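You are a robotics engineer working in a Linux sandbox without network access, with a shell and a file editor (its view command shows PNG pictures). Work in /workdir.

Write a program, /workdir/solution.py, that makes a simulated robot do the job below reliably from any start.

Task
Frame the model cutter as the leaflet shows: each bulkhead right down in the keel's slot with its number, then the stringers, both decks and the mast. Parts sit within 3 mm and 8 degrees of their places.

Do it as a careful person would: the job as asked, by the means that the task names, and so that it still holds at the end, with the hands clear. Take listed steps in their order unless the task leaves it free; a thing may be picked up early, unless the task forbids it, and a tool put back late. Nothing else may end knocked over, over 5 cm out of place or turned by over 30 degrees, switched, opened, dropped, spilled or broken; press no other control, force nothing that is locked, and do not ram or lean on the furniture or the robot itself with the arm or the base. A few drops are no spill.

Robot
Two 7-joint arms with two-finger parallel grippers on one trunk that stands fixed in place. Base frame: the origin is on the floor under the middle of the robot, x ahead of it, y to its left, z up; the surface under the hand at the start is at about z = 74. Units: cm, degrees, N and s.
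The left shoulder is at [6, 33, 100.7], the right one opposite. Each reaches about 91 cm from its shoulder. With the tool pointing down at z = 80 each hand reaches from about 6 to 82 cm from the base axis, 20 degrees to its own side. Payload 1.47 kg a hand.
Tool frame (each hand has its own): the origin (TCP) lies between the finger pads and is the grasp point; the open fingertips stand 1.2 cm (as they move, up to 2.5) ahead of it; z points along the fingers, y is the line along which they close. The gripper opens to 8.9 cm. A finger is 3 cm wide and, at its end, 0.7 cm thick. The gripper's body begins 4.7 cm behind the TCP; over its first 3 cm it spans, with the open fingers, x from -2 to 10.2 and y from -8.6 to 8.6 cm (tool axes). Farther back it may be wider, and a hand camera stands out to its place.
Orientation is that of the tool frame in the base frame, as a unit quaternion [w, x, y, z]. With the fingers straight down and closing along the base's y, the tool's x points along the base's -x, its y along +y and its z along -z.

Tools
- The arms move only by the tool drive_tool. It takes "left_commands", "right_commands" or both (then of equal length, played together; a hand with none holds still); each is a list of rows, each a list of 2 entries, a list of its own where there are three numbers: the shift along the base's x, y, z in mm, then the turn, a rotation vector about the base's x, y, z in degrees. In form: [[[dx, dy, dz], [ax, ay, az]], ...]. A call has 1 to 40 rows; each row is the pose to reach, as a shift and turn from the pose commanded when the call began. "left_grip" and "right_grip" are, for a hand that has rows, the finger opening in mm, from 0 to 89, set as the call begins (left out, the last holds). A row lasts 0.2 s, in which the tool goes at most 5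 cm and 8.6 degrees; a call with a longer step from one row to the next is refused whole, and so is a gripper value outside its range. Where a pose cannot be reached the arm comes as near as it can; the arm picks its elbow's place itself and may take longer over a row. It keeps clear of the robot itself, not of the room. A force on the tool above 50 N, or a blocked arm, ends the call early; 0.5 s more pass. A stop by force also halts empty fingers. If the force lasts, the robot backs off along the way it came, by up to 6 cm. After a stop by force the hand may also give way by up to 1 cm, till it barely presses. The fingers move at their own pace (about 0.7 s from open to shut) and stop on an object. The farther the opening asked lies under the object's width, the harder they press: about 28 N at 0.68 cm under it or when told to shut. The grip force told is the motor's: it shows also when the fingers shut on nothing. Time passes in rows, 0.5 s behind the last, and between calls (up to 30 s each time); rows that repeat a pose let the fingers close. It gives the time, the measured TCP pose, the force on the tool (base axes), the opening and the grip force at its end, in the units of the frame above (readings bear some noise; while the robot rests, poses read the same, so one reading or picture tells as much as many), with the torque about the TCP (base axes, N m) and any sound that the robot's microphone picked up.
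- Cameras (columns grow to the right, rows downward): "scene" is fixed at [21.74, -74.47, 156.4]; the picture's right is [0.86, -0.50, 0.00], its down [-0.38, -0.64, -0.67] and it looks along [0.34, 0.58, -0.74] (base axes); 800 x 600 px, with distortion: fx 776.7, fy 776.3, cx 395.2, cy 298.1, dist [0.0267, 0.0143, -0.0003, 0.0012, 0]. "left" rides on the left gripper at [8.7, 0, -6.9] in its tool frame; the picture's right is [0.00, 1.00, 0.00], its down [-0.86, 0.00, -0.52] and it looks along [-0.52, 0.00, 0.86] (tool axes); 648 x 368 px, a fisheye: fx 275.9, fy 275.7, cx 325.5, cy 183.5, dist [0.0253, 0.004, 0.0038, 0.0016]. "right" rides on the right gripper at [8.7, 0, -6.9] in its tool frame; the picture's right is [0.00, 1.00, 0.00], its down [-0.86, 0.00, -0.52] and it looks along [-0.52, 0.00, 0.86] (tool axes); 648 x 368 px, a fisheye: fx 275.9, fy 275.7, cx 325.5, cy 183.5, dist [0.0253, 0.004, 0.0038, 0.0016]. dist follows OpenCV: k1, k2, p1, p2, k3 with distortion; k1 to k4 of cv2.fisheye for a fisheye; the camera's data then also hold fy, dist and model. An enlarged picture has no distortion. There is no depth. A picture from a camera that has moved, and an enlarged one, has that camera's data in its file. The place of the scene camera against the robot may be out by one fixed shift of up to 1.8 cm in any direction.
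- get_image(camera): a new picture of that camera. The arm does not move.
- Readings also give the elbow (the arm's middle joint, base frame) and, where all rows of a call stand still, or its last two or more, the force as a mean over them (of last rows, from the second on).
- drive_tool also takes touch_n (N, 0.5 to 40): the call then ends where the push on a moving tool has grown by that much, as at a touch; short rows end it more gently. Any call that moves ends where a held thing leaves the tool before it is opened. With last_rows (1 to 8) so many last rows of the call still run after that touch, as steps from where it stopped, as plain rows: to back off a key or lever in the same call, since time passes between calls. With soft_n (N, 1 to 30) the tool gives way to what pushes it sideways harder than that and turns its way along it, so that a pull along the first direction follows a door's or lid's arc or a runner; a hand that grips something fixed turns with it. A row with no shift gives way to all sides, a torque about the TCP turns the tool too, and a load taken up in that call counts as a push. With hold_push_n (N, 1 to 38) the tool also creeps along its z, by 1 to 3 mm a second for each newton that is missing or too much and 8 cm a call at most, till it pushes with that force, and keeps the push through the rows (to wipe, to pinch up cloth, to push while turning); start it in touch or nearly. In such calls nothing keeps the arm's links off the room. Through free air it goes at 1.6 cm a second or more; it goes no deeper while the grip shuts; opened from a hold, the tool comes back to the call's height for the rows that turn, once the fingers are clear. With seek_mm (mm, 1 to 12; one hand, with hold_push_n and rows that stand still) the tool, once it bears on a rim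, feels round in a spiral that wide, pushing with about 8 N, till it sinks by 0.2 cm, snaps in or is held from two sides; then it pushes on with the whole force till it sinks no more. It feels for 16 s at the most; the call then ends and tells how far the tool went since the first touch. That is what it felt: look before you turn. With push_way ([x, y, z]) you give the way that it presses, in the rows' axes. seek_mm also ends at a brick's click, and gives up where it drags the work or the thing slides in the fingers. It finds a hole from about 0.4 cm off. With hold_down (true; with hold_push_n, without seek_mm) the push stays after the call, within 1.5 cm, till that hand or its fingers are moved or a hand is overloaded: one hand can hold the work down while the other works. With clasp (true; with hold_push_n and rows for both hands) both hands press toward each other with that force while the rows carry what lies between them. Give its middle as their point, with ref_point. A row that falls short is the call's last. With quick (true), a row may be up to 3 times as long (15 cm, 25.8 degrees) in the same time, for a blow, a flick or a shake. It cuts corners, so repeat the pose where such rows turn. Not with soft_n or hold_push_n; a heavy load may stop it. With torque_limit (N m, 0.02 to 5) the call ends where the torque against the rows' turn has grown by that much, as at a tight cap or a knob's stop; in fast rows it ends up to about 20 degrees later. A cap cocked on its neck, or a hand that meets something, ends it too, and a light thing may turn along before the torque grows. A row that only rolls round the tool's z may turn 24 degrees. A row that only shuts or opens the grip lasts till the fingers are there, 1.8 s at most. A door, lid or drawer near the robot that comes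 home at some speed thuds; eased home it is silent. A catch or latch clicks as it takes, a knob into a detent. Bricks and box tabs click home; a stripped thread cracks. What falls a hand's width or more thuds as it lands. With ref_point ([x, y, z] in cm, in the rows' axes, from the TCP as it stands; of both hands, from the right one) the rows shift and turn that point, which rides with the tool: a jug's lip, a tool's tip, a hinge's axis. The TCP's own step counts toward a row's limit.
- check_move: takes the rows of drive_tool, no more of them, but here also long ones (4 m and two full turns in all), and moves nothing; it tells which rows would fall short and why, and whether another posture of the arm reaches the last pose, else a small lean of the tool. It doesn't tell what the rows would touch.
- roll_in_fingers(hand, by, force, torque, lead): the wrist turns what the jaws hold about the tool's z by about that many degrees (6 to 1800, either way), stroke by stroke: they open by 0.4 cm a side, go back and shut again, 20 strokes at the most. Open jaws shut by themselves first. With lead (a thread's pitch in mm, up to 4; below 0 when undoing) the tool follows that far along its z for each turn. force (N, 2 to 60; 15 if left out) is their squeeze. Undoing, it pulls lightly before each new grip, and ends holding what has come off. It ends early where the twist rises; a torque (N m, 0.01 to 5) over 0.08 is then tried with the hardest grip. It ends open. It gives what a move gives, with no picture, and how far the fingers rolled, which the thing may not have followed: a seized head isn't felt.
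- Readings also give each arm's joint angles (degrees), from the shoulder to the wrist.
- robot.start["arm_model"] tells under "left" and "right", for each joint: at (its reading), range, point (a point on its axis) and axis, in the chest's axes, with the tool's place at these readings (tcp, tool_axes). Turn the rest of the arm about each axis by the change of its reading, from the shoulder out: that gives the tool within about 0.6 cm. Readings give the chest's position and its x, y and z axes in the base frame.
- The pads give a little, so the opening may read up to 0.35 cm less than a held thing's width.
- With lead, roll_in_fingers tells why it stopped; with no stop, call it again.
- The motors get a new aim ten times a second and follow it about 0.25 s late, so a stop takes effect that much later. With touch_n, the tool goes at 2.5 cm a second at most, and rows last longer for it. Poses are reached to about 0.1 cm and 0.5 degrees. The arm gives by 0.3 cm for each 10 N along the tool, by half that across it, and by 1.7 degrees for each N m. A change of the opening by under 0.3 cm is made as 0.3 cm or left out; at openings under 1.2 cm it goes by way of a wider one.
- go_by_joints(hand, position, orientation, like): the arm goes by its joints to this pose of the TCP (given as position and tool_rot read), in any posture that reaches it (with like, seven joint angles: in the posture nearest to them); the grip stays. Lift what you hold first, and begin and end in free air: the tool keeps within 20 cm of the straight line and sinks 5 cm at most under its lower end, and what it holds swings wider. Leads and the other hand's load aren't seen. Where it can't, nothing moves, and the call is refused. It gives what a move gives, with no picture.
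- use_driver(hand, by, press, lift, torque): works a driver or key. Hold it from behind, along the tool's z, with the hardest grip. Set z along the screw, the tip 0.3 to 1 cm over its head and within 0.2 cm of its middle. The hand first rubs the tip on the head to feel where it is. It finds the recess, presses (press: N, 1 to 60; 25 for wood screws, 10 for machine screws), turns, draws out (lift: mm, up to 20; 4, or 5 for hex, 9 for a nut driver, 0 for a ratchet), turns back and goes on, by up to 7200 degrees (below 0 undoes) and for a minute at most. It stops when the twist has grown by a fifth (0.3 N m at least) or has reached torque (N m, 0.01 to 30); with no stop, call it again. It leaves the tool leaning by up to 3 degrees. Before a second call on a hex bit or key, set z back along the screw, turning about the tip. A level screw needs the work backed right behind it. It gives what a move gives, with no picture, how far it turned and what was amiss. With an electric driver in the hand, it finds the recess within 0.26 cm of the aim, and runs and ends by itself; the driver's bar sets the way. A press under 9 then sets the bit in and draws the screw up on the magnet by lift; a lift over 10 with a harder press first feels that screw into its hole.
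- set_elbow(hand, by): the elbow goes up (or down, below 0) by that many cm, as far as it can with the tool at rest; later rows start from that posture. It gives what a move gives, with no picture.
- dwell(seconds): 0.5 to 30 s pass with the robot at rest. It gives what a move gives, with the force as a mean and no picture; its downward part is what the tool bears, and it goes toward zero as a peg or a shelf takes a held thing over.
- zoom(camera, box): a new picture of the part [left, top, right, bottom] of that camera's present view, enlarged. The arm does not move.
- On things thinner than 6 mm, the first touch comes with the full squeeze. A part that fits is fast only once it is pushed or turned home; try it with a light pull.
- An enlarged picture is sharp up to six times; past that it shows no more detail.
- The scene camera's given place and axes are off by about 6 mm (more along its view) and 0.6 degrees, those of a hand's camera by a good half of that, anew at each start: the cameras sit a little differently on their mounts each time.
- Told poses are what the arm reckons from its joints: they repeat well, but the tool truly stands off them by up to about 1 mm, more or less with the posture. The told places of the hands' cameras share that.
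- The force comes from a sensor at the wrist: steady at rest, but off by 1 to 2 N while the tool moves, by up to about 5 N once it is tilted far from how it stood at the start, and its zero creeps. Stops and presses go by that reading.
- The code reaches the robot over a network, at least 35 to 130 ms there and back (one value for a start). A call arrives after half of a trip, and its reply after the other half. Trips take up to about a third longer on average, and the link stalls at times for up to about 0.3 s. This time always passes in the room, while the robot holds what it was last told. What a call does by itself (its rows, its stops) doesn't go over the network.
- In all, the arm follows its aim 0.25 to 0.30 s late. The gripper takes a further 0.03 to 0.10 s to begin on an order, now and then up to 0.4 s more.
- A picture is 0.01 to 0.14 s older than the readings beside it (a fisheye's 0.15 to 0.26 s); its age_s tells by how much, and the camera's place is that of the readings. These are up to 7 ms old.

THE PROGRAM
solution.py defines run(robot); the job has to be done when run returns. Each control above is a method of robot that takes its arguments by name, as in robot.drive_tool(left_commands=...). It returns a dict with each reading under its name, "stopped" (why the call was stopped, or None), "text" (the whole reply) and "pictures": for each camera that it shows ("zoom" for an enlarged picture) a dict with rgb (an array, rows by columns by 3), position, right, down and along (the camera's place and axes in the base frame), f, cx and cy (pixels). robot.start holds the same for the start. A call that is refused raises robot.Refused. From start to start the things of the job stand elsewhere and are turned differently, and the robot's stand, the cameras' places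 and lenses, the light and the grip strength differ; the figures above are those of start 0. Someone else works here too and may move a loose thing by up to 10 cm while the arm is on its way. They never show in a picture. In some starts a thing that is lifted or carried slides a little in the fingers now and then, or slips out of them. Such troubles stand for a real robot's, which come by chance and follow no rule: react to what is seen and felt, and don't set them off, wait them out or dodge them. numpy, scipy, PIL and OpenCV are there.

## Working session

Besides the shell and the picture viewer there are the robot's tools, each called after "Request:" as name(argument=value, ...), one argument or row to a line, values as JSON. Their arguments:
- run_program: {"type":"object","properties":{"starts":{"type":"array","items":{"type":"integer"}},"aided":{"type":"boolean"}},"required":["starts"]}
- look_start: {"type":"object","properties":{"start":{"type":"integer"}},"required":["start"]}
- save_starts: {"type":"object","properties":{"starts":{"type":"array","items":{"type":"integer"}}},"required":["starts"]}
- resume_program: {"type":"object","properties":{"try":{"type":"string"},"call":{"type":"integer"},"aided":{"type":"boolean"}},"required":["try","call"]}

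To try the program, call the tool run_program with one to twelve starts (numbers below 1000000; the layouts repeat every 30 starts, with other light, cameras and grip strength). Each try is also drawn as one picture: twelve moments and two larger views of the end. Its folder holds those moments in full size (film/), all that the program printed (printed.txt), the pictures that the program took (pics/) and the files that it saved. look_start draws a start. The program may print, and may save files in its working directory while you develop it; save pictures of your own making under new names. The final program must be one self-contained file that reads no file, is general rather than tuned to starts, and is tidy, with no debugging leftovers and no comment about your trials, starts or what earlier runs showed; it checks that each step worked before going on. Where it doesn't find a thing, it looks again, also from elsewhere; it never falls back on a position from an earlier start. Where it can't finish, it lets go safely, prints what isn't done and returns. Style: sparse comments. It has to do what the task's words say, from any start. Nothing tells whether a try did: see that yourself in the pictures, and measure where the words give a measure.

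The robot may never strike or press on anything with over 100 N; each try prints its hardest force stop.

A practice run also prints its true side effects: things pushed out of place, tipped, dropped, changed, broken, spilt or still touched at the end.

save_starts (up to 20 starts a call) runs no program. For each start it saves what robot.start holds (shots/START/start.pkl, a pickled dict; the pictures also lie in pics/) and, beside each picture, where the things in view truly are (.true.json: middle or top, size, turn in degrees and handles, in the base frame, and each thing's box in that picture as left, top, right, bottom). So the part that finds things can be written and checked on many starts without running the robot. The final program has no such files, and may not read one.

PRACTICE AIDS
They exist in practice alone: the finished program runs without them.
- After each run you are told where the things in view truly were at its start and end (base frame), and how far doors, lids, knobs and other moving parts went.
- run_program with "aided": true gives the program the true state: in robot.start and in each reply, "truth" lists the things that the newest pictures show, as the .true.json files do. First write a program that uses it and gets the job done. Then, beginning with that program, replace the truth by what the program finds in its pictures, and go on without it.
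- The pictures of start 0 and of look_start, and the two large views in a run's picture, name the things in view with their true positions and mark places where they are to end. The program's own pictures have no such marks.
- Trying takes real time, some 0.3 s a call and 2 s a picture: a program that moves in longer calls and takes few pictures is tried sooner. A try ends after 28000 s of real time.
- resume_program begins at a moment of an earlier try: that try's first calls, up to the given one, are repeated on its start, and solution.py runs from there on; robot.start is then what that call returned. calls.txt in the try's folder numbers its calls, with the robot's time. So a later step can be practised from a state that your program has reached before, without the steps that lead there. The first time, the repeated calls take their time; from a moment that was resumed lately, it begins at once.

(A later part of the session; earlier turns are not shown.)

```bash
cd /workdir && cat src/e_things.py src/f_bench.py
```

```text
# ---------------------------------------------------------------- things and how they can be held

class Thing:
    """`offset` is its pose on its holder (an arm, the rack or the keel), or in the base frame if it has none."""

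    def __init__(self, name, shape):
        self.name, self.shape = name, shape
        self.cloud, self.corners = shape.surface(), shape.corners()
        self.middle = (self.corners.min(0) + self.corners.max(0)) / 2
        self.holder = self.offset = self.last_seen = None

    @property
    def pose(self):
        return self.offset if self.holder is None else self.holder.pose @ self.offset

    @property
    def centre(self):
        return apply(self.pose, self.middle)

    def put(self, pose, holder=None):
        self.holder, self.offset = holder, pose if holder is None else inverse(holder.pose) @ pose

    def lose(self):
        if self.offset is not None:
            self.last_seen, self.holder, self.offset = self.centre, None, None


class Part(Thing):
    """`seats` are its poses on the keel. On the way in it can catch up to `mouth` above; under `slack` it drops home."""

    def __init__(self, name, shape, grips, seats, symmetries, hues, mouth, slack=0.0, axis=None):
        super().__init__(name, shape)
        self.grips = [grip for grip in grips if grip.suits(self.cloud)]
        self.seats, self.symmetries, self.mouth, self.slack, self.axis = seats, symmetries, mouth, slack, axis
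        self.hues, self.painted = hues, np.zeros(len(self.cloud), bool)
        self.haunts, self.pushed, self.gripped = [], [], None
        self.in_doubt, self.measured, self.attempts, self.blocked = False, False, 0, 0

    def fits(self, place, pose):
        """Whether the part, at this pose, is as good as in that place."""
        angle = gap(place, pose)[1] if len(self.symmetries) <= 4 else angle_between(place[:3, 2], pose[:3, 2])
        return np.linalg.norm(apply(place, self.middle) - apply(pose, self.middle)) < 0.2 and angle < 4


class Grip:
    """A pose of the tool in the part's frame, the fingers' width, how poor a hold that is and how far it may be off."""

    def __init__(self, tool, width, cost=0.0, play=0.14):
        self.tool, self.width, self.cost, self.play = tool, width, cost, play

    def suits(self, points):
        """Whether both pads, and nothing else of the hand, meet a part with these points."""
        x, y, z = apply(inverse(self.tool), points).T
        between = y[(np.abs(x) < 1.4) & (np.abs(z - tip_length(self.width) + 1.65) < 1.45)]
        return (min(between.max(initial=0), -between.min(initial=0)) > self.width / 2 - 0.12
                and clearance(hand_boxes(self.width + 0.3), self.tool, points) > 0.05)


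def grips_at(tips, approach, closing, width, leans=(0,), cost=0.0):
    """Grips whose fingers come along `approach`, or lean from it, and end at this point of the part."""
    frame = frame_of(tips, [np.cross(closing, approach), closing, approach])
    return [Grip(frame @ shift(z=-1.5 * abs(np.sin(np.radians(lean)))) @ turn(Z, flip) @ turn(Y, lean)
                 @ shift(z=-tip_length(width)), width, cost + abs(lean) / 30) for flip in (0, 180) for lean in leans]


def face_grips(shape, middle, step, depths):
    """Grips by the faces of the shape's first prism, from all round its rim."""
    frame, outline, low, high = shape.solids[0]
    hull, grips = cv2.convexHull(np.float32(outline)), []
    for angle, aside in itertools.product(range(0, 360, step), (0, 2.6, -2.6)):
        across, inward, normal = (frame @ turn(Z, angle))[:3, :3].T
        line = middle + aside * across + spread(7, 0.05)[:, None] * inward
        line = line[[cv2.pointPolygonTest(hull, point, False) >= 0 for point in apply(inverse(frame), line)[:, :2]]]
        for depth in depths:
            if 0.05 * len(line) > depth + 0.3:
                grips += grips_at(line[0] + depth * inward, inward, normal, high - low,
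                                  cost=0.7 * (3.3 - depth) + 0.6 * abs(aside))
    return grips


def edge_grips(shape, middle):
    """Grips across the shape's first prism, wherever the fingers meet its rim squarely and opposite each other."""
    frame, _, low, high = shape.solids[0]
    points, grips = shape.surface(0.12), []
    points = points[np.abs((points - middle) @ frame[:3, 2]) < (high - low) / 2] - middle
    for angle, aside in itertools.product(range(0, 180, 15), spread(3.3, 1.1)):
        across, closing, normal = (frame @ turn(Z, angle))[:3, :3].T
        x, y = points @ across - aside, points @ closing
        pads, wider = np.abs(x) < 1.45, np.abs(x) < 1.95
        near, far = y[pads].min(initial=9), y[pads].max(initial=-9)
        if not 3 < far - near < 8:
            continue
        slant = 2 * max(near - y[wider].min(), y[wider].max() - far)
        skew = np.abs(x[pads & (y < near + 0.03), None] - x[pads & (y > far - 0.03)]).min() / (far - near)
        if slant < 0.27 and skew < 0.14:
            centre = middle + aside * across + (near + far) / 2 * closing
            cost = 1.5 + 0.3 * abs(aside) + 5 * slant + 10 * skew + 0.5 * (angle % 90 > 0)
            for side in (normal, -normal):
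                grips += grips_at(centre + side, side, closing, far - near, (0, 20, -20, 40, -40), cost)
                grips += grips_at(centre + ((high - low) / 2 - 0.03) * side, side, closing, far - near, cost=cost + 1)
    return grips


PALE, RED, MIXED = (-1, 0.18), (0.14, 1), (-1, 1)
LEANS = (0, 12, -12, 24, -24, 40, -40)
UPRIGHT = [np.eye(4), turn(Z, 180)]


def bulkhead(number):
    shape, middle = bulkhead_shape(number), vec(0, 0, -2.7)
    grips = face_grips(shape, middle, 15, (3.3, 2.6, 1.9, 1.2)) + edge_grips(shape, middle)
    seat = flat(slot_of(number), 0, DECK_LEVEL, 90)
    return Part(f"bulkhead {number}", shape, grips, [seat], UPRIGHT, PALE, BULKHEADS[number][1] - 2.2, 1.45)


def stringer(name):
    grips = []
    for x, side in itertools.product((2, -2, 6, -6, 9, -9), (1, -1)):
        grips += grips_at((x, 0, 0.7 + 0.55 * side), side * Z, Y, 0.8, LEANS, abs(x) / 3)
        grips += grips_at((x, 0.3 * side, 0.7), side * Y, Z, 1.4, LEANS, abs(x) / 3)
    seats = [shift(0, y, DECK_LEVEL - 0.7) for y in (2.8, -2.8)]
    symmetries = UPRIGHT + [about(0.7 * Z, turn(axis, 180)) for axis in (X, Y)]
    return Part(name, stringer_shape(), grips, seats, symmetries, RED, 0.7, axis=X)


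def deck(name, half_outline, house, middle):
    shape = deck_shape(half_outline, house)
    grips = grips_at((house, 0, 0.45), -Z, Y, 2.8, LEANS) + grips_at((house, 0, 0.45), -Z, X, 3.7, LEANS, 0.5)
    grips += edge_grips(shape, 0.15 * Z) + face_grips(shape, 0.15 * Z, 30, (2.0, 1.2))
    return Part(name, shape, grips, [shift(middle, 0, DECK_LEVEL)], [np.eye(4)], MIXED, 0.6)


def mast():
    symmetries, grips = [turn(Z, yaw) for yaw in range(0, 360, 45)], []
    for outward, closing, _ in [turn(Z, yaw)[:3, :3].T for yaw in np.arange(0, 360, 22.5)]:
        grips += grips_at((0, 0, 9.3), -Z, closing, 0.8, (0, 12, 24, 40))
        for height, depth in itertools.product((7.5, 10, 4.5, 1.5), (0.3, 1.2)):
            grips += grips_at(height * Z - depth * outward, -outward, closing, 0.8, (0, 25, -25, 45, -45),
                              2 - depth + abs(height - 7.5) / 4)
    part = Part("mast", mast_shape(), grips, [shift(-2, 0, 7.0)], symmetries, PALE, 1.6, axis=Z)
    part.painted = part.cloud[:, 2] > 12.6
    return part


def together(things, edges=False):
    shape = Shape()
    for thing in things:
        shape.add(thing.shape, thing.pose, edges)
    return shape


def level(pose, z=TABLE):
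    return flat(pose[0, 3], pose[1, 3], z, heading(pose[:3, 0]))


def around(point, distance):
    return point + distance * np.r_[np.eye(3), -np.eye(3)]


def box_offsets(boxes, pose, points, reach):
    """Axis by axis: the offsets of the points within reach from the boxes' middles, and the boxes' half sizes."""
    local = np.float32(pose[:3, :3].T @ points.T - (pose[:3, 3] @ pose[:3, :3])[:, None])
    low, high = np.float32(boxes).transpose(1, 2, 0)[..., None]
    local = local[:, np.all((local > low.min(1) - reach) & (local < high.max(1) + reach), 0)]
    return zip(local[:, None] - (low + high) / 2, (high - low) / 2)


def clearance(boxes, pose, points):
    """How far the nearest of the points is from boxes that are given in the frame `pose`."""
    gaps = (np.abs(offset) - half for offset, half in box_offsets(boxes, pose, points, 3))
    return functools.reduce(np.maximum, gaps).min(initial=3)


def separation(boxes, pose, other_boxes, other_pose):
    """How far apart two sets of boxes are, at the least."""
    ours, theirs = pose[:3, :3].T, other_pose[:3, :3].T
    axes = np.r_[ours, theirs, np.cross(ours[:, None], theirs).reshape(9, 3)]
    axes = unit(axes[np.linalg.norm(axes, axis=1) > 1e-3])
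    apart = np.abs((apply(pose, boxes.mean(1))[:, None] - apply(other_pose, other_boxes.mean(1))) @ axes.T)
    spans = (np.ptp(boxes, axis=1) @ np.abs(ours @ axes.T))[:, None] + np.ptp(other_boxes, axis=1) @ np.abs(theirs @ axes.T)
    return (apart - spans / 2).max(2).min()


def box_corners(boxes):
    return np.stack([boxes[:, ends, range(3)] for ends in itertools.product((0, 1), repeat=3)]).reshape(-1, 3)


# ---------------------------------------------------------------- the bench, and moving about over it

CRUISE = TABLE + 17
DETOURS = sorted(itertools.product((0, 3, 7, 12), (0, 4, -4, 9, -9), (0, 7)), key=lambda way: np.abs(way).sum())


class Bench:
    def __init__(self, robot):
        readings = dict(robot.start)
        self.right, self.left = self.arms = [Arm(robot, side, readings) for side in ("right", "left")]
        self.keel, self.rack = Thing("keel", keel_shape()), Thing("rack", rack_shape())
        self.bulkheads = [bulkhead(number) for number in BULKHEADS]
        self.stringers = [stringer("first stringer"), stringer("second stringer")]
        self.decks = [deck("fore deck", [(-3.7, 0.8), (-1.1, 2.5), (3.7, 3.8)], 1.75, -14.9),
                      deck("aft deck", [(-3.5, 4.4), (1.3, 3.4), (3.5, 2.6)], -1.55, 14.7)]
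        self.mast = mast()
        self.parts = self.bulkheads + self.stringers + self.decks + [self.mast]
        self.ground, self.corner = None, (37, -47)

    def other(self, arm):
        return self.left if arm is self.right else self.right

    def nearer_arm(self, point):
        return min(self.arms, key=lambda arm: np.linalg.norm(point - arm.shoulder) - 15 * (arm is self.right))

    def known(self, *but):
        return [thing for thing in [self.keel, self.rack] + self.parts if thing.offset is not None and thing not in but]

    def on(self, holder):
        return [part for part in self.parts if part.holder is holder]

    def places(self, part):
        """The poses on the keel that are open to the part."""
        filled = [apply(other.offset, other.middle) for other in self.on(self.keel) if other is not part]
        return [seat @ symmetry for seat in part.seats for symmetry in part.symmetries
                if all(np.linalg.norm(apply(seat, part.middle) - middle) > 1 for middle in filled)]

    def obstacles(self, *but):
        standing = [thing for thing in self.known(*but) if thing.holder not in self.arms]
        return np.concatenate([np.zeros((0, 3))] + [apply(thing.pose, thing.cloud) for thing in standing])

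    def widen_ground(self):
        """The ground is as much of the table as the kit has been seen to cover."""
        points = np.float32(self.obstacles()[:, None, :2])
        self.ground = cv2.convexHull(points if self.ground is None else np.r_[self.ground, points])

    def scenery(self, arm, *but):
        """All that can hide something from this arm's camera, as one shape."""
        other = self.other(arm)
        return together(self.known(*but)).add(blocks(hand_boxes(other.opening)), other.pose)

    def lookalikes(self, part):
        """The edges of known things that the part's colour does not rule out."""
        if part.hues is PALE:
            return together(self.known(part, self.rack), edges=True)
        return together(self.known(part), edges=True).add(rack_seams(), self.rack.pose)

    def outline(self, arm):
        """The hand and its load as boxes in the tool frame."""
        loads = [apply(part.offset, part.corners) for part in self.on(arm)]
        return np.concatenate([hand_boxes(arm.opening)] + [[(load.min(0), load.max(0))] for load in loads])

    def overreach(self, points):
        """How far the points go into the room behind the keel, where the leaflets stand."""
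        if self.keel.offset is None:
            return -np.inf
        return np.max(points[..., 0] - self.keel.pose[0, 3] - 12 - 0.45 * (points[..., 2] - TABLE))

    def fenced(self, boxes, pose):
        """How far the boxes are from the room past the bench's near right corner, where a tall chest stands."""
        x, y = self.corner
        return separation(boxes, pose, np.array([[(x - 90, y - 90, 0), (x, y, TABLE + 28)]]), np.eye(4))

    def aloft(self, points):
        """Whether the points are over whatever else may stand on the bench."""
        return points[:, 2].min() > CRUISE - 3.5 and self.overreach(points) < 1.5

    def room(self, arm, pose, points):
        """How far the hand and its load would be, at this pose, from the points, the chest and the other hand."""
        boxes, other = self.outline(arm), self.other(arm)
        return min(clearance(boxes, pose, points), self.fenced(boxes, pose) + 1,
                   separation(boxes, pose, self.outline(other), other.pose))

    def gates(self, arm, pose, points):
        """Poses in free air with a straight way to this one, and the arm's postures there; the nearest first."""
        corners = apply(pose, box_corners(self.outline(arm)))
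        lift, inward = max(CRUISE - corners[:, 2].min(), 0), unit((arm.shoulder - pose[:3, 3]) * (1, 1, 0))
        tight = min(self.room(arm, pose, points) - 0.05, 0.8)
        for up, nearer, back in DETOURS:
            move = (lift + up) * Z + nearer * inward - back * pose[:3, 2]
            move -= max(self.overreach(corners + move) + 0.5, 0) * X
            gate = shift(*move) @ pose
            if self.room(arm, gate, points) > 2:
                angles = arm.angles if gap(gate, arm.aim)[0] < 0.1 and pose is arm.aim else arm.chain.posture(gate)
                if angles is not None and all(self.room(arm, shift(*share * move) @ pose, points) >= tight
                                              for share in np.linspace(0.15, 0.9, 6)):
                    yield gate, angles

    def route(self, arm, goal):
        """Two gates with a free swing between them."""
        points, corners = self.obstacles(), box_corners(self.outline(arm))
        ends = self.gates(arm, arm.aim, points), self.gates(arm, goal, points)
        starts, stops = [], []
        for count in (1, 3, 12):
            starts += itertools.islice(ends[0], count)
            stops += itertools.islice(ends[1], count)
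            for (start, first), (stop, last) in itertools.product(starts, stops):
                path = (arm.chain.forward(first + share * (last - first))[0] for share in np.linspace(0.04, 0.96, 24))
                if all(self.aloft(apply(pose, corners)) and self.room(arm, pose, points) > 1.8 for pose in path):
                    return start, stop, last
        raise NoWay(f"there is no free way for the {arm.side} arm")

    def fly(self, arm, goal):
        distance, angle = gap(arm.aim, goal)
        if distance < 2 and angle < 10:
            stopped = arm.move(goal, touch_n=10)
        else:
            start, stop, angles = self.route(arm, goal)
            stopped = gap(start, arm.aim)[0] > 0.1 and arm.move(start, settle=0)
            stopped = stopped or arm.swing(stop, angles) or arm.move(goal, touch_n=12)
        if stopped or gap(arm.pose, goal)[0] > 0.5:
            note('short', stopped, show(inverse(goal) @ arm.pose), arm.angles)  # dev
            raise Trouble(f"the {arm.side} arm did not get to its goal")

    def travel(self, arm, goal):
        """Takes the hand and its load to the pose, over everything on the bench."""
        try:
            self.fly(arm, goal)
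        except NoWay as trouble:
            note('detour', trouble)  # dev
            self.fly(arm, shift(44, np.sign(arm.shoulder[1]) * 22, TABLE + 36) @ downward(180))
            self.fly(arm, goal)

    def park(self, arm):
        rest = shift(38, np.sign(arm.shoulder[1]) * 44, TABLE + 34) @ downward(180)
        if gap(arm.pose, rest)[0] > 2:
            self.travel(arm, rest)

    def take_turn(self, arm):
        if not self.on(self.other(arm)):
            self.park(self.other(arm))

    def viewpoint(self, arm, point, distance, yaws, lean=0):
        """Brings the camera to face the point, with the first of these yaws that the arm can take."""
        self.take_turn(arm)
        if arm.opening < 8.5 and not self.on(arm):
            arm.grip(8.9)
        outward, points = unit((point - arm.shoulder) * (1, 1, 0)), self.obstacles()
        corners, tries = box_corners(self.outline(arm)), 0
        for tilt, yaw in itertools.product((0, 12, -12, 24, 36), yaws):
            pose = arm.facing(point, distance, turn(np.cross(outward, Z), tilt) @ downward(yaw, lean))
            if tries < 3 and self.aloft(apply(pose, corners)) and self.room(arm, pose, points) > 2 and arm.reaches(pose):
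                tries += 1
                with contextlib.suppress(Trouble):
                    self.travel(arm, pose)
                if np.all(gap(arm.pose, pose) < vec(5, 12)):
                    return True
        return False
```

```bash
cd /workdir && cat src/g_survey.py src/h_plan.py
```

```text
# ---------------------------------------------------------------- finding things

AREA = ((18, 88), (-58, 32))
SPOTS = [(52, -14), (40, -14), (54, -40), (40, -38), (70, -40), (52, 14), (40, 12), (68, 14), (64, -14)]
SOCKET = shift(19, 4.8, 0.8)


def nearest_first(spots, point):
    return [tuple(point[:2])] + sorted(spots, key=lambda spot: np.hypot(*(spot - point[:2])))


def squared(part, pose):
    """The pose without the slight tilt that a fit leaves in a part which lies flat."""
    if len(part.symmetries) > 4:
        pose = pose @ turn(Z, heading(pose[2]))
    axes = np.r_[pose[:3, :3].T, -pose[:3, :3].T]
    upright = axes[axes[:, 2].argmax()]
    return about(apply(pose, part.middle), swivel(upright, Z)) @ pose if angle_between(upright, Z) < 2 else pose


class Surveyor(Bench):
    def body(self, arm, thing):
        """The thing with all that stands on it, in its own frame, and the rest of the bench."""
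        riders = self.on(thing)
        shape = Shape().add(thing.shape)
        for part in riders:
            shape.add(part.shape, part.offset, edges=thing is self.rack)
        return shape, self.scenery(arm, thing, *riders)

    def refit(self, arm, views, stand, play):
        """The support for the keel or the rack within `play` of where it was, and its pose in these pictures."""
        shape, others = self.body(arm, stand)
        moves = lattice(spread(play, 0.1), spread(play, 0.1), 0, 0, 0, 0)
        return match(views, shape, level(stand.pose), moves, (0.3, 0.3, 0.05, 0.1, 0.1, 1), others)

    def exposure(self, arm, views, stand):
        """How many points of the stand's edges should show in these pictures."""
        shape, others = self.body(arm, stand)
        return sum(len(view.trace(shape, stand.pose, others)[0]) for view in views)

    def spot(self, arm, view, thing):
        """Searches a wide picture for a thing that stands on the table.

        Gives whether it was found and, if not, perhaps a place worth a closer look.
        """
        shape, others = self.body(arm, thing)
        corners, loose = thing.corners, (0.5, 0.5, 0.3, 0.5, 0.5, 3)
        ends = [corners[side * corners[:, 0] > 0.8 * np.max(side * corners[:, 0])] for side in (-1, 1)]
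        moves = lattice(spread(1.2, 0.3), spread(0.9, 0.3), 0, 0, 0, (-2, 0, 2))
        taken, found = self.obstacles(thing, *self.on(thing)), []
        for score, pose in sweep(view, thing.shape, shift(z=TABLE), AREA, others):
            if score > 0.3 and clearance(np.array([[thing.middle] * 2]), pose, taken) > 0.8:
                if self.on(thing) and pose[:3, 0] @ thing.pose[:3, 0] < 0:
                    pose = pose @ turn(Z, 180)
                pose = fit([view], shape, nearby([view], shape, pose, moves, others, 1)[0], loose, others, (4, 2))
                share = support([view], shape, pose, others)[0]
                note(' spot', thing.name, score, share, show(pose))  # dev
                if share > 0.35:
                    found.append((score if thing is self.rack else share, pose))
        for _, pose in sorted(found, key=first_item, reverse=True)[:1 if thing is self.rack else 2]:
            if min(view.shows(apply(pose, end)).mean() for end in ends) < 0.6:
                return False, pose[:3, 3]
            small = np.ptp(view.project(apply(pose, corners)), axis=0).max() < 220
            views = [arm.look(apply(pose, corners)) if small else view]
            pose = fit(views, shape, pose, loose, others)
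            if support(views, shape, pose, others, 1.2)[0] > (0.45 if thing is self.rack else 0.72):
                thing.put(level(pose))
                return True, None
        return False, None

    def hunt(self, things, near=None):
        """Looks for the things from one place over the bench after another."""
        spots = SPOTS if near is None else nearest_first(SPOTS, near)
        queue = [(spot, yaws, True) for yaws in ((180,), (90, -90)) for spot in spots]
        while queue:
            spot, yaws, planned = queue.pop(0)
            point = vec(spot[0], spot[1], TABLE)
            arm = self.nearer_arm(point)
            if self.viewpoint(arm, point, 40 if 180 in yaws else 33, yaws, -25):
                view = arm.look()
                results = [self.spot(arm, view, thing) for thing in things]
                things = [thing for thing, (found, _) in zip(things, results) if not found]
                if not things:
                    return
                queue[:0] = [(hint, yaws, False) for _, hint in results if hint is not None and planned][:1]
        raise Trouble("cannot find the " + " and the ".join(thing.name for thing in things))

    def calibrate(self, arm):
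        """Finds how the camera sits on its hand from pictures of the keel taken all round."""
        for _ in range(3):
            ends = apply(self.keel.pose, [(-11, 0, 4), (11, 0, 4)])
            point = min(ends, key=lambda end: np.linalg.norm(end - arm.shoulder))
            bearing = heading(point - arm.shoulder) + 180
            found = []
            for yaw in (bearing - 135, bearing - 45, bearing + 45, bearing + 135):
                if self.viewpoint(arm, point, 27, (yaw, yaw + 20, yaw - 20)):
                    view, (shape, others) = arm.look(around(point, 10)), self.body(arm, self.keel)
                    moves = lattice(spread(1.6, 0.1), spread(1.6, 0.1), (-0.5, 0, 0.5), 0, 0, 0)
                    share, pose = match([view], shape, level(self.keel.pose), moves, (1, 1, 1, 1, 1, 2), others)
                    if share > 0.6:
                        found.append((view, pose))
            if len(found) >= 3:
                mount, pose, miss = hand_eye(found, self.keel.shape, level(self.keel.pose))
                note('calibrate', arm.side, len(found), miss)  # dev
                if miss < 0.15:
                    arm.mount[:] = mount
                    return self.keel.put(pose)
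            self.hunt([self.keel], self.keel.centre)
        raise Trouble(f"the {arm.side} camera's pictures of the keel do not agree")

    def read_rack(self):
        """Tells by their outlines which bulkhead stands where, and at which end the mast is."""
        stands = [shift(x, y, 0.8) for x in (-11.8, 0, 11.8) for y in (-4.8, 0, 4.8)]
        scores, poses, masts = np.zeros((9, 9)), {}, []
        for column, yaw in enumerate((180, None, 0)):
            point = apply(self.rack.pose @ stands[3 * column + 1], (0 if yaw is None else 2 - yaw / 45, 0, 4))
            arm, across = self.nearer_arm(point), heading(self.rack.pose[:3, 1])
            if not self.viewpoint(arm, point, 28, sorted((across, across + 180), key=lambda yaw: -abs(wrap(yaw)))):
                return False
            view, rack = arm.look(around(point, 10)), together([self.rack])
            moves, freedom = lattice(spread(1.5, 0.1), spread(1.2, 0.1), 0, 0, 0, 0), (0.3, 0.3, 0.05, 0.5, 0.5, 2)
            for k, (j, part) in itertools.product(range(3 * column, 3 * column + 3), enumerate(self.bulkheads)):
                guess = self.rack.pose @ stands[k] @ shift(z=BULKHEADS[j + 1][1])
                scores[k, j], poses[k, j] = match([view], part.shape, guess, moves, freedom, rack, 1)
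            if yaw is not None:
                guess = self.rack.pose @ turn(Z, yaw) @ SOCKET
                masts.append(match([view], self.mast.shape, guess, moves, freedom[:5] + (0,), rack) + (yaw,))
        rows, columns = linear_sum_assignment(-scores)
        share, _, yaw = max(masts, key=first_item)
        note('rack', scores[rows, columns], columns + 1, share)  # dev
        if min(scores[rows, columns].min(), share) < 0.55:
            return False
        found = [apply(inverse(self.rack.pose), poses[k, j][:3, 3])[:2] for k, j in zip(rows, columns)]
        self.rack.put(self.rack.pose @ overlay([stand[:2, 3] for stand in stands], found) @ turn(Z, yaw))
        for k, j in zip(rows, columns):
            self.bulkheads[j].put(level(poses[k, j], TABLE + 0.8 + BULKHEADS[j + 1][1]), self.rack)
        self.mast.put(self.rack.pose @ SOCKET, self.rack)
        return True

    def survey(self):
        self.hunt([self.keel])
        for arm in (self.left, self.right):
            self.calibrate(arm)
        for aside in (None, 0, 4, -4):
            self.hunt([self.rack], None if aside is None else self.rack.centre + aside)
            if self.read_rack():
                break
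        else:
            raise Trouble("cannot tell the bulkheads apart")
        self.hunt(self.stringers + self.decks)
        self.widen_ground()
        self.corner = self.ground.min((0, 1)) - (2.5, 1.5)

    def views_round(self, part, point):
        """Pictures of a place from three sides, with the edges of all other things left out."""
        arm, views = self.nearer_arm(point), []
        for yaw in (180, 60, -60):
            if self.viewpoint(arm, point, 30, (yaw, yaw + 25, yaw - 25)):
                views.append(arm.look(around(point, 13)))
        if len(views) < 2:
            return []
        for stand in (self.keel, self.rack):
            if self.exposure(arm, views, stand) > 400:
                share, pose = self.refit(arm, views, stand, 0.4)
                note('  stand', stand.name, share, show(inverse(stand.pose) @ pose))  # dev
                if share < 0.5:
                    self.hunt([stand], stand.centre)
                    share, pose = self.refit(arm, views, stand, 0.8)
                if share > 0.6:
                    stand.put(pose)
        for view in views:
            view.blank(self.lookalikes(part))
        return views

    def rests(self, part, pose, others):
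        """Whether the part could lie so: borne by the table or by other things, and not inside them."""
        points = apply(pose, part.cloud)
        propped = cKDTree(self.obstacles(part)).query(points)[0] < 0.45
        borne, overhang = points[propped | (points[:, 2] < TABLE + 0.35), :2], 4 if propped.sum() > 15 else 1.5
        return (len(borne) > 0 and points[:, 2].min() > TABLE - 0.35 and others.hides(points, points + 0.001).mean() < 0.3
                and cv2.pointPolygonTest(cv2.convexHull(np.float32(borne)), points.mean(0)[:2], True) > -overhang)

    def credence(self, part, pose, views, others):
        """How well the pictures' edges and colours bear out the part at this pose."""
        if not self.rests(part, pose, others):
            return 0
        points = apply(pose, part.cloud)
        shown = np.concatenate([view.shows(points, others) for view in views])
        colours = np.concatenate([sample(view.rgb, view.project(points)) for view in views])
        painted = np.tile(part.painted, len(views))
        wood, paint = colours[shown & ~painted], colours[shown & painted]
        if len(wood) < 20 or timber(wood, part.hues).mean() < 0.5:
            return 0
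        if len(paint) > 20 and np.median(warmth(wood)) < np.median(warmth(paint)) + 0.15:
            return 0
        share = support(views, part.shape, pose, others, 1.5)[0]
        if part.axis is not None:
            share = min(share, 0.25 + support(views, part.shape.across(part.axis), pose, others, 1.5)[0])
        return share * min(1, 2 * shown.mean()) ** 0.5

    def identify(self, part, views, point, guesses):
        """The part's likeliest pose in these pictures, after its credence."""
        others, moves = together(self.known(part)), lattice(*[spread(0.6, 0.15)] * 3, 0, 0, 0)
        found, guesses = [(0, None)], guesses if part.offset is None else guesses + [part.pose]

        def weigh(poses):
            if found[0][0] < 0.72:
                found.extend((self.credence(part, pose, views, others), pose) for pose in poses)
                found.sort(key=first_item, reverse=True)
                note('  identify', part.name, len(found), found[0][0], found[0][1] is not None and show(found[0][1]))  # dev

        weigh(settle(views, part.shape, guess, moves, (0.3, 0.3, 0.3, 4, 4, 4), others, (10, 5, 3, 2))[1]
              for guess in guesses if np.linalg.norm(apply(guess, part.middle) - point) < 20)
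        weigh((plate_poses if part.axis is None else rod_poses)(views, part, point, others))
        for pose in [pose for credence, pose in found[:3] if credence > 0.25]:
            weigh(match(views, part.shape, pose @ about(part.middle, twist(tilted)), moves, LOOSE, others, 1, (10, 5, 3, 2))[1]
                  for tilted in lattice(0, 0, 0, *[spread(9, 9)] * 3))
        if found[0][1] is not None: [e.update(part=found[0][1], name=part.name) for e in LOG[-len(views):]]  # dev
        return found[0]

    def examine(self, part, point, guesses):
        """Looks for the part round a point, and again round the part itself if it lies off the middle."""
        for _ in range(3):
            views = self.views_round(part, point)
            credence, pose = self.identify(part, views, point, guesses) if views else (0, None)
            if credence < 0.42:
                break
            if np.linalg.norm(apply(pose, part.middle) - point) < 4:
                if credence < 0.55:
                    break
                part.put(squared(part, pose))
                part.in_doubt = True
                self.widen_ground()
                for place in self.places(part):
                    if part.fits(self.keel.pose @ place, pose):
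                        part.put(self.keel.pose @ place, self.keel)
                return True
            point, guesses = apply(pose, part.middle), [pose]
        return False

    def search(self, part):
        """Finds a part that may lie any way round, beginning where it was last seen."""
        if part.offset is not None and self.examine(part, part.centre, []):
            return
        part.lose()
        guesses = [self.keel.pose @ seat for seat in part.seats] + part.haunts
        for spot in nearest_first(list(itertools.product(np.arange(30, 80, 15), np.arange(-48, 20, 16))), part.last_seen):
            if self.examine(part, vec(*spot, TABLE + 3), guesses):
                return
        raise Deferred(f"cannot find the {part.name}")


# ---------------------------------------------------------------- choosing grips

HOVER = 8.0
GAPE = 1.3
RELEASE = 0.8
MEETINGS = [(44, 4), (44, -12), (54, 4)]


def tilt(pose):
    return np.degrees(np.arccos(max(min(-pose[2, 2], 1), -1)))


def closing_boxes(width, gape):
    return np.r_[hand_boxes(width), hand_boxes(min(width + gape, 8.9))]


class Plan:
    """The ways in which a part can get to its place, from where it lies or from the hand that has it."""

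    def __init__(self, bench, part, pose=None, without=()):
        self.bench, self.part, self.pose = bench, part, part.pose if pose is None else pose
        self.points, self.places = bench.obstacles(part, *without), bench.places(part)
        extent = apply(self.pose, part.corners)
        self.beside = self.points[np.all((self.points > extent.min(0) - 2) & (self.points < extent.max(0) + 2), 1)]
        self.beyond = max(bench.overreach(apply(self.pose, part.middle)) + 2.5, 0)
        for name in ("has_room", "can_take", "drop", "finishers"):
            setattr(self, name, functools.lru_cache(None)(getattr(self, name)))

    def strain(self, arm, pose):
        """How awkward a pose is: leaning, far back, with the camera outward, or on the other arm's side."""
        position = pose[:3, 3]
        outward = pose[:3, 0] @ unit(position - self.bench.keel.pose[:3, 3] + 10 * X)
        return (tilt(pose) / 20 + 0.4 * outward + max(self.bench.overreach(position) + 3, 0) / 2
                + 0.5 * (arm is not self.bench.nearer_arm(position)))

    def free(self, boxes, pose, margin, beyond=0.0):
        corners = apply(pose, box_corners(boxes))
        return (corners[:, 2].min() > TABLE + margin and self.bench.overreach(corners) < beyond
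                and all(clearance(boxes, pose, points) > margin for points in (self.beside, self.points))
                and self.bench.fenced(boxes, pose) > 0)

    def has_room(self, grip):
        pose = self.pose @ grip.tool
        return (self.free(closing_boxes(grip.width, GAPE), pose @ shift(z=-0.25), 0.1, self.beyond)
                and self.free(hand_boxes(8.9), pose @ shift(z=-HOVER), 0.5, self.beyond))

    def can_take(self, arm, grip):
        pose = self.pose @ grip.tool
        return self.has_room(grip) and arm.reaches(pose, pose @ shift(z=-HOVER), shift(z=HOVER) @ pose)

    def drop(self, arm, grip, k):
        """How far over the k-th place the fingers have to let go; None if that is too far or out of reach."""
        pose, boxes = self.bench.keel.pose @ self.places[k] @ grip.tool, closing_boxes(grip.width, RELEASE)

        def free(height):
            return self.free(boxes, shift(z=height) @ pose @ shift(z=grip.play), 0.02 + 0.4 * grip.play)

        if not (all(free(self.part.slack + up) for up in (0, 2, 4)) and arm.reaches(pose, shift(z=HOVER) @ pose)):
            return None
        heights = np.r_[np.arange(self.part.slack, 0, -0.1), 0]
        return min(itertools.takewhile(free, heights))

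    def endings(self, arm, grip):
        """The places at which this grip has the hand fairly upright, each with its cost."""
        poses = [(self.bench.keel.pose @ place @ grip.tool, k) for k, place in enumerate(self.places)]
        return [(self.strain(arm, pose), k) for pose, k in poses if tilt(pose) < 62]

    def landing(self, arm, grip):
        """The best place for a part held like this and the height to let go at, or None."""
        for _, k in sorted(self.endings(arm, grip)):
            if self.drop(arm, grip, k) is not None:
                return self.places[k], self.drop(arm, grip, k)
        return None

    def finishers(self, arm):
        """The best grips with which this arm can fit the part."""
        ways = [(grip.cost + min(ends)[0], grip) for grip in self.part.grips if (ends := self.endings(arm, grip))]
        return list(itertools.islice((grip for _, grip in sorted(ways, key=first_item) if self.landing(arm, grip)), 40))

    def takes(self):
        """The arms and grips that have the hand fairly upright where the part lies, each with its cost."""
        return [(grip.cost + self.strain(arm, pose), arm, grip) for grip in self.part.grips
                if tilt(pose := self.pose @ grip.tool) < 62 for arm in self.bench.arms]

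    def takeable(self):
        return any(self.can_take(arm, grip) for grip in self.part.grips if tilt(self.pose @ grip.tool) < 62
                   for arm in self.bench.arms)

    def first_grip(self):
        """The arm and the grip to pick the part up with, or None. One that needs no handover comes first."""
        takes = self.takes()
        direct = [(cost + more, arm, grip, k) for cost, arm, grip in takes for more, k in self.endings(arm, grip)]
        for _, arm, grip, k in sorted(direct, key=first_item):
            if self.can_take(arm, grip) and self.drop(arm, grip, k) is not None:
                return arm, grip
        ways = (way for _, *way in sorted(takes, key=first_item) if self.can_take(*way))
        ways = list(itertools.islice(ways, 24))
        for hops, (arm, grip) in itertools.product((1, 2), ways):
            if self.handover(arm, grip, hops):
                return arm, grip
        return ways[0] if ways else None

    def handover(self, giver, held, hops):
        """The other hand's grip and a pose of the part for passing it on, if that many handovers lead to its place."""
        taker = self.bench.other(giver)
        grips = self.finishers(taker) if hops == 1 else sorted(self.part.grips, key=lambda grip: grip.cost)
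        giving = closing_boxes(held.width, GAPE)
        for grip in grips:
            if (separation(giving, held.tool, closing_boxes(grip.width, GAPE), grip.tool) > 0.35
                    and separation(giving, held.tool, hand_boxes(8.9), grip.tool @ shift(z=-HOVER)) > 1
                    and (hops == 1 or self.handover(taker, grip, 1))):
                meeting = self.meeting({giver: held, taker: grip})
                if meeting is not None:
                    return grip, meeting
        return None

    def meeting(self, grips):
        """A pose of the part in free air at which each arm can have its grip, or None."""
        right, left = (apply(grips[arm].tool, -20 * Z) for arm in self.bench.arms)
        facing, ways = swivel(left - right, Y) @ shift(*-self.part.middle), []
        for roll, yaw in itertools.product(range(0, 360, 30), (0, 25, -25)):
            pose = turn(Z, yaw) @ turn(Y, roll) @ facing
            tilts = [tilt(pose @ grip.tool) for grip in grips.values()]
            if max(tilts) < 100:
                ways += [(sum(tilts) / 30 + abs(yaw) / 40 + height / 6 + k, shift(*spot, TABLE + height) @ pose)
                         for k, spot in enumerate(MEETINGS) for height in (17, 23, 30)]
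        load, hand = np.array([(self.part.corners.min(0), self.part.corners.max(0))]), hand_boxes(8.9)
        ways = [(cost + self.part.attempts // 2 * np.sin(k * self.part.attempts), pose) for k, (cost, pose) in enumerate(ways)]
        for _, pose in sorted(ways, key=first_item)[:80]:
            tools = [(arm, pose @ grip.tool, pose @ grip.tool @ shift(z=-HOVER)) for arm, grip in grips.items()]
            if (self.free(load, pose, 2.5) and all(self.free(hand, tool, 2.5) for _, tool, _ in tools)
                    and all(self.bench.aloft(apply(tool, box_corners(hand))) for _, tool, _ in tools)
                    and all(arm.reaches(*poses) for arm, *poses in tools)):
                return pose
        return None
```

```bash
cd /workdir && cat src/i_build.py
```

```text
# ---------------------------------------------------------------- building

NUDGES = np.r_[[(0, 0), (0, 0)], circle(0, 0, 0.15, 4)]


class Builder(Surveyor):
    def locate(self, arm, part):
        """Corrects the pose of a part that should be in front of the open hand; tells whether it is there."""
        view = arm.look(part.centre + 1.2 * (apply(part.pose, part.corners) - part.centre))
        frame = turned(shift(*part.centre), arm.pose) if part.holder in self.arms else shift(*part.centre)
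        play, offset = 0.4 if part.in_doubt else 1, inverse(frame) @ part.pose
        moves = lattice(spread(play, 0.1), spread(play, 0.1), 0, 0, 0, (0,) if part.in_doubt else (-3, 0, 3))
        share, frame = settle([view], Shape().add(part.shape, offset), frame, moves, (0.3, 0.3, 0.03, 0.3, 0.3, 2),
                              self.scenery(arm, part))
        note('locate', part.name, share, show(inverse(part.pose) @ frame @ offset))  # dev
        if part.holder is self.rack: s, p = self.refit(arm, [view], self.rack, 0.6); note('  rack', s, show(inverse(self.rack.pose) @ p))  # dev
        LOG[-1].update(part=frame @ offset, name=part.name)  # dev
        if share > 0.5:
            part.put(frame @ offset, part.holder)
        return share > 0.5

    def grasp(self, arm, part, grip):
        """Closes the hand on the part, from HOVER in front of it. It backs out again if that does not work."""
        goal, gape = part.pose @ grip.tool, min(grip.width + GAPE, 8.9)
        stopped = arm.move(goal @ shift(z=-3), settle=0, opening=gape, touch_n=5)
        if not stopped and arm.move(goal @ shift(z=0.1), pace=0.2, touch_n=4):
            stopped = (inverse(goal) @ arm.pose)[2, 3] < -0.6
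            arm.move(arm.aim @ shift(z=min(tip_length(gape) - tip_length(grip.width), 0) - 0.04), pace=0.2)
        for opening in (grip.width - 0.7, 0) if grip.width > 2 else (0,):
            stopped = stopped or arm.grip(opening) or not max(0.15, grip.width - 0.4) < arm.opening < grip.width + 0.25
        error = inverse(arm.pose) @ goal
        note('grasp', stopped, grip.width, arm.opening, show(error), arm.force)  # dev
        if stopped:
            arm.grip(gape)
            arm.move(goal @ shift(z=-HOVER), pace=1)
            for other in part.grips:
                other.cost += 2 * (other is grip or (grip.width > 2 and abs(other.width - grip.width) < 0.1))
            return False
        part.holder, part.offset = arm, shift(error[0, 3], 0, error[2, 3]) @ inverse(grip.tool)
        part.gripped, part.measured, part.attempts = part.offset, False, 0
        return True

    def pick(self, part, arm, grip):
        part.haunts = part.haunts[:1] + [part.pose]
        self.take_turn(arm)
        self.travel(arm, part.pose @ grip.tool @ shift(z=-HOVER))
        arm.grip(8.9)
        if not (self.locate(arm, part) and self.grasp(arm, part, grip)):
            self.search(part)
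            raise Trouble(f"the {part.name} was not as it had been")
        stopped = arm.move(shift(z=HOVER) @ arm.aim, pace=0.7, settle=0)
        if stopped:
            raise Trouble(f"the {part.name} was not lifted: {stopped}")

    def steady(self, arm, view, part):
        """Refits a held part in its own hand's picture; tells whether it is still held as it was."""
        if not arm.holding:
            raise Trouble(f"the {part.name} has slipped out")
        held, down = Shape().add(part.shape, part.gripped), -arm.pose[2, :3]
        aside = 0.02 if part.axis is not None and abs(part.gripped[0, :3] @ part.axis) > 0.7 else 0.2
        tool = nearby([view], held, arm.pose, lattice(0, spread(0.2, 0.02), 0, 0, 0, 0), count=1)[0]
        slides = [np.r_[slide * down + x * X, 0, 0, 0] for slide in np.arange(-0.3, 2.5, 0.04) for x in spread(aside, 0.05)]
        share, tool = settle([view], held, tool, slides, (aside / 4, 0.05, 0.1, 0.3, 1, 0.3))
        note('held', part.name, share, show(inverse(arm.pose) @ tool))  # dev
        LOG[-1].update(part=tool @ part.gripped, name=part.name)  # dev
        if share < 0.45 or gap(tool, arm.pose)[0] > 0.2:
            return False
        part.put(tool @ part.gripped, arm)
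        return True

    def measure(self, arm, part):
        """Finds how a part lies in the fingers, with the other hand's camera looking at it from the side."""
        helper, hand = self.other(arm), blocks(hand_boxes(arm.opening))

        def merit(yaw):
            eye = (helper.facing(part.centre, 28, downward(yaw, 22)) @ helper.eye)[:3, 3]
            shown = ~hand.hides(apply(part.offset, part.cloud[::5]), apply(inverse(arm.pose), eye))
            ray = unit(part.centre - eye)
            return shown.mean() * (0.3 + abs(ray @ arm.pose[:3, 1])) + 0.3 * ray @ unit(part.centre - helper.shoulder)

        yaws = sorted(heading(arm.pose[:3, 1]) + np.arange(0, 360, 30), key=merit, reverse=True)
        for choice in (yaws[:4], yaws[2:7]):
            if not self.viewpoint(helper, part.centre, 28, choice, 22):
                continue
            own, side = (hand.look(around(part.centre - 2 * Z, 4 + np.ptp(part.corners) / 2)) for hand in (arm, helper))
            if not arm.holding:
                raise Trouble(f"the {part.name} has slipped out")
            (first, ours), (second, theirs) = self.refit(arm, [own], self.keel, 0.4), self.refit(helper, [side], self.keel, 0.4)
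            if min(first, second) > 0.6:
                self.keel.put(ours)
                side.told = ours @ inverse(theirs) @ side.told
            side.screen = self.scenery(helper, part).add(side.screen)
            pads = arm.pose @ shift(z=tip_length(arm.opening) - 1)
            held, found = Shape().add(part.shape, inverse(pads) @ arm.pose @ part.gripped), []
            for angle in sorted(spread(48, 3), key=abs):
                pose = pads @ turn(Y, angle)
                moves = lattice(spread(1.2, 0.15), 0, spread(1.8, 0.15), 0, 0, 0) + np.r_[-pose[2, :3] * (1, 0, 1), 0, 0, 0]
                pose = fit([side], held, nearby([side], held, pose, moves, count=1)[0], (0.3, 0.05, 0.3, 1, 3, 1))
                found.append((evidence([side], held, pose, None), pose))
            poses = [fit([own, side], held, pose, (0.3, 0.1, 0.3, 1, 2, 1))
                     for _, pose in sorted(found, key=first_item, reverse=True)[:4]]
            pose = max(poses, key=lambda pose: evidence([own, side], held, pose, None))
            note('measure', part.name, first, second, show(inverse(ours) @ theirs), support([own], held, pose), support([side], held, pose), show(inverse(pads) @ pose))  # dev
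            LOG[-1].update(part=pose @ inverse(pads) @ arm.pose @ part.gripped, name=part.name, told=side.told)  # dev
            LOG[-2].update(part=LOG[-1]['part'], name=part.name)  # dev
            if support([side], held, pose, None, 1.5)[0] > 0.5:
                part.put(pose @ inverse(pads) @ arm.pose @ part.gripped, arm)
                part.gripped, part.in_doubt, part.measured = part.offset, False, True
                return
        part.in_doubt = False
        raise Trouble(f"cannot see how the {part.name} lies in the fingers")

    def hand_over(self, part, giver, grip, meeting):
        taker = self.other(giver)
        self.park(taker)
        self.travel(giver, meeting @ inverse(part.offset))
        if not self.steady(giver, giver.look(apply(part.pose, part.corners)), part) and not part.measured:
            return self.measure(giver, part)
        part.in_doubt = True
        self.travel(taker, part.pose @ grip.tool @ shift(z=-HOVER))
        taker.grip(8.9)
        if not giver.holding:
            raise Trouble(f"the {part.name} has slipped out")
        if not (self.locate(taker, part) and self.grasp(taker, part, grip)):
            return self.measure(giver, part)
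        giver.grip(giver.opening + GAPE)
        giver.move(giver.aim @ shift(z=-HOVER), pace=0.7)
        return None

    def sight(self, arm, part, place):
        """Finds the keel and the held part in one picture; tells whether the part is still held as it was."""
        view = arm.look(np.r_[apply(part.pose, part.corners), around((self.keel.pose @ place)[:3, 3], 5)])
        steady = self.steady(arm, view, part)
        share, keel = self.refit(arm, [view], self.keel, 0.6)
        note('  keel', share, show(inverse(self.keel.pose) @ keel), self.exposure(arm, [view], self.keel))  # dev
        LOG[-1].update(keel=keel)  # dev
        if share > 0.6:
            self.keel.put(keel)
        elif self.exposure(arm, [view], self.keel) > 50:
            self.hunt([self.keel], self.keel.centre)
            raise Trouble("the keel was not where it had been")
        return steady

    def insert(self, part, arm, place, drop):
        def over(up, nudge=(0, 0)):
            return shift(*nudge, up) @ self.keel.pose @ place @ inverse(part.offset)

        def height():
            return part.centre[2] - apply(self.keel.pose @ place, part.middle)[2]

        def back_off():
            arm.move(shift(z=HOVER - height()) @ arm.aim, pace=0.7)
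            return self.measure(arm, part)

        self.take_turn(arm)
        self.travel(arm, over(HOVER))
        trusted = part.measured and not part.in_doubt
        if not (self.sight(arm, part, place) or trusted) or part.in_doubt:
            return self.measure(arm, part)
        if arm.move(over(part.mouth + 1), touch_n=5) or not (self.sight(arm, part, place) or trusted):
            return back_off()
        nudge = NUDGES[part.blocked % len(NUDGES)]
        arm.move(over(part.mouth + 0.6, nudge), pace=0.3, settle=1)
        stopped = arm.move(over(drop or -0.6, nudge), pace=0.13, touch_n=8)
        note('  push', nudge, drop, show(inverse(self.keel.pose @ place) @ part.pose), arm.force, bool(stopped))  # dev
        if height() > drop + 0.25 and arm.holding:
            part.blocked += 1
            return back_off()
        arm.grip(max(arm.opening + RELEASE, 1.25))
        part.put(self.keel.pose @ place, self.keel)
        arm.move(arm.aim @ shift(z=2 - HOVER), pace=0.7)
        if drop:
            self.press(arm, part)
        arm.grip(8.9)
        if not self.seated(arm, arm.look(apply(part.pose, 1.3 * part.corners)), part):
            self.search(part)
        return None

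    def press(self, arm, part):
        """Pushes a bulkhead right down with the shut fingers."""
        top = part.pose @ shift(z=part.corners[:, 2].max() + tip_length(0))
        pose = min((top @ downward(yaw) for yaw in (0, 180)), key=lambda pose: gap(pose, arm.aim)[1])
        if gap(pose, arm.aim)[1] < 35 and arm.reaches(pose, shift(z=5) @ pose):
            arm.move(shift(z=2.5) @ pose, opening=0, touch_n=5)
            arm.move(shift(z=-0.4) @ pose, pace=0.25, touch_n=5)
            note('  press', show(inverse(pose) @ arm.pose))  # dev
            arm.move(shift(z=4) @ pose)

    def seated(self, arm, view, part):
        """Whether the picture shows the part in its place."""
        place = self.refit(arm, [view], self.keel, 0.3)[1] @ part.offset
        moves = lattice(spread(0.6, 0.05), spread(0.1, 0.05), np.arange(0, 0.9, 0.1), 0, 0, 0)
        share, pose = settle([view], part.shape, place, moves, (0.05, 0.05, 0.05, 0.5, 0.5, 1), self.scenery(arm, part))
        distance, angle = gap(place, pose)
        note('SEATED', part.name, share, show(inverse(place) @ pose))  # dev
        LOG[-1].update(part=pose, name=part.name)  # dev
        return share > 0.55 and distance < 0.2 and angle < 4

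    def set_down(self, part, arm):
        """Lays a held part as flat as it will go on the barest place among the kit."""
        points, corners = self.obstacles(), box_corners(self.outline(arm))
        spots = [spot for spot in itertools.product(*[np.arange(*ends, 2.0) for ends in AREA])
                 if cv2.pointPolygonTest(self.ground, spot, True) > 2]
        bareness = cKDTree(points[:, :2]).query(spots)[0]
        ways = []
        for k, yaw, lean in itertools.product(np.argsort(-bareness)[:40], range(0, 360, 45), LEANS):
            pose = downward(yaw, lean)
            centre, low = apply(pose @ part.offset, part.middle), apply(pose, corners)[:, 2].min()
            ways.append((centre[2] - low - bareness[k], shift(*(spots[k] - centre[:2]), TABLE - low) @ pose))
        self.take_turn(arm)
        for _, pose in sorted(ways, key=first_item):
            if (self.room(arm, pose, points) > 1 and self.overreach(apply(pose, corners)) < 0
                    and arm.reaches(pose, shift(z=HOVER) @ pose)):
                self.travel(arm, shift(z=HOVER) @ pose)
                arm.move(shift(z=-1) @ pose, touch_n=3)
                arm.grip(arm.opening + 2)
                part.lose()
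                return arm.move(shift(z=HOVER) @ arm.aim)
        raise Trouble(f"there is no room to set the {part.name} down")

    def make_room(self, part):
        """For a part that no hand can take: picks up what hems it in, or pushes it into the open."""
        loose = [other for other in self.known(part) if other in self.parts and other.holder is not self.keel]
        ahead = [other for other in loose if {part, other} <= set(self.bulkheads) and Plan(self, other).takeable()]
        waiting = Deferred(f"the {part.name} has to wait for the other bulkheads")
        if ahead and Plan(self, part, without=ahead).takeable():
            raise waiting
        for other in [other for other in loose if Plan(self, part, without=[other]).takeable()]:
            self.search(other)
            if way := Plan(self, other).first_grip():
                note('UNBLOCK', other.name)  # dev
                return self.pick(other, *way)
        plan = Push(self, part)
        if not plan.tried and (way := plan.tipping()):
            self.tip(part, *way)
        elif len(part.pushed) < 12 and (way := plan.best(0.5 if ahead else -2)):
            note('PUSH', part.name, plan.why, plan.count, way[1], show(way[2]), show(way[3]))  # dev
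            self.push(part, *way)
        elif ahead:
            raise waiting
        else:
            self.search(part)
            raise Trouble(f"no hand can take the {part.name}")
        return self.search(part)

    def tip(self, part, arm, pose, move):
        """Sets the shut fingertips on a leaning bulkhead and draws its top over."""
        note('TIP', show(pose), move)  # dev
        part.pushed.append((part.centre, heading(move)))
        self.take_turn(arm)
        arm.grip(0)
        self.travel(arm, shift(z=HOVER) @ pose)
        if not arm.move(shift(z=0.6) @ pose, touch_n=4) and arm.move(shift(z=-0.5) @ pose, pace=0.1, touch_n=2.5):
            arm.move(shift(*move) @ arm.aim, pace=0.3, settle=0, hold_push_n=4)
        arm.move(shift(z=HOVER) @ arm.aim, pace=0.7)

    def push(self, part, arm, opening, start, end):
        """Lowers the fingertips behind a part and slides it along, until something resists."""
        way = unit((end - start)[:3, 3])
        part.pushed.append((part.centre, heading(way)))
        self.take_turn(arm)
        arm.grip(opening)
        self.travel(arm, shift(z=HOVER) @ start)
        if not arm.move(shift(z=1) @ start, touch_n=4) and not arm.move(start, pace=0.2, touch_n=3):
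            stopped = arm.move(end, pace=0.35, touch_n=3.5)
            note('  pushed', stopped, gap(arm.pose, start)[0], gap(arm.pose, end)[0], arm.force)  # dev
            arm.move(shift(*-min(0.4, gap(arm.aim, start)[0]) * way) @ arm.aim, pace=0.3)
        else: note('  landed', show(inverse(start) @ arm.pose), arm.force)  # dev
        arm.move(shift(z=HOVER) @ arm.aim, pace=0.7)

    def advance(self, part):
        """Takes the next step that the part needs."""
        for other in self.parts:
            if other is not part and other.holder in self.arms:
                return self.set_down(other, other.holder)
        if part.offset is None:
            return self.search(part)
        plan, arm = Plan(self, part), part.holder
        if arm not in self.arms:
            way = plan.first_grip()
            if way is None:
                return self.make_room(part)
            note('PICK', part.name, way[0].side, way[1].cost, way[1].width, show(way[1].tool), tilt(part.pose @ way[1].tool))  # dev
            return self.pick(part, *way)
        held = Grip(inverse(part.offset), arm.opening, play=0)
        part.attempts += 1
        if part.attempts <= 6:
            if way := plan.landing(arm, held):
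                return self.insert(part, arm, *way)
            if way := plan.handover(arm, held, 1) or plan.handover(arm, held, 2):
                note('PASS', part.name, way[0].cost, way[0].width, show(way[0].tool), show(way[1]))  # dev
                return self.hand_over(part, arm, *way)
        note('SET DOWN', part.name, part.attempts)  # dev
        return self.set_down(part, arm)

    def regroup(self):
        """After a mishap: notes a part that is gone and gets the hands into free air."""
        for arm in self.arms:
            for part in self.on(arm):
                if not arm.holding:
                    part.lose()
            if clearance(self.outline(arm), arm.pose, self.obstacles()) < 1.5 or arm.pose[2, 3] < TABLE + 7:
                arm.move(shift(z=HOVER - 2) @ arm.aim, pace=0.7, touch_n=10)

    def fit_part(self, part):
        mishaps = []
        for _ in range(30):
            if part.holder is self.keel or any(mishaps.count(mishap) > 2 for mishap in mishaps):
                break
            try:
                self.advance(part)
            except Trouble as trouble:
                print(trouble)
                note('TROUBLE', trouble)  # dev
                mishaps += [str(trouble)] * (3 if isinstance(trouble, Deferred) else 1)
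                self.regroup()
        if part.holder in self.arms:
            self.set_down(part, part.holder)

    def review(self, parts):
        """Looks along the keel from both sides. A part that does not show in its place is searched for."""
        unseen = [part for part in parts if part.holder is self.keel]
        along = heading(self.keel.pose[:3, 0])
        for yaw, x in itertools.product((along + 60, along + 240), (-13, 0, 13)):
            near = [part for part in unseen if abs(part.offset[0, 3] - x) < 6.5]
            point = apply(self.keel.pose, (x, 0, 8))
            arm = self.nearer_arm(point)
            if near and self.viewpoint(arm, point, 27, (yaw, yaw + 60, yaw - 30, yaw + 90)):
                view = arm.look(around(point, 10))
                unseen = [part for part in unseen if part not in near or not self.seated(arm, view, part)]
        for part in unseen:
            with contextlib.suppress(Trouble):
                self.search(part)

    def build(self):
        self.survey()
        on_top = []
        for stage in (self.bulkheads, self.stringers, self.decks, [self.mast]):
            due = stage if stage is self.bulkheads else on_top + stage
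            for _ in range(3):
                for part in due:
                    self.fit_part(part)
                self.review(due)
                if all(part.holder is self.keel for part in due):
                    break
            else:
                raise Trouble("a part cannot be fitted")
            on_top = [part for part in due if part not in self.bulkheads]

    def stand_clear(self, arm):
        """Lets go of what the hand still holds, gently, and takes the hand away."""
        for part in self.on(arm):
            arm.move(shift(z=TABLE - arm.pose[2, 3]) @ arm.aim, touch_n=3)
            arm.grip(arm.opening + 2)
            part.lose()
        self.regroup()
        self.park(arm)


def run(robot):
    builder = Builder(robot)
    WORLD.append(builder)  # dev
    for step in [builder.build] + [functools.partial(builder.stand_clear, arm) for arm in builder.arms]:
        try:
            step()
        except Trouble as trouble:
            print(f"giving up: {trouble}")
    missing = [part.name for part in builder.parts if part.holder is not builder.keel]
    print("not done: " + ", ".join(missing) if missing else "the cutter is framed")
```

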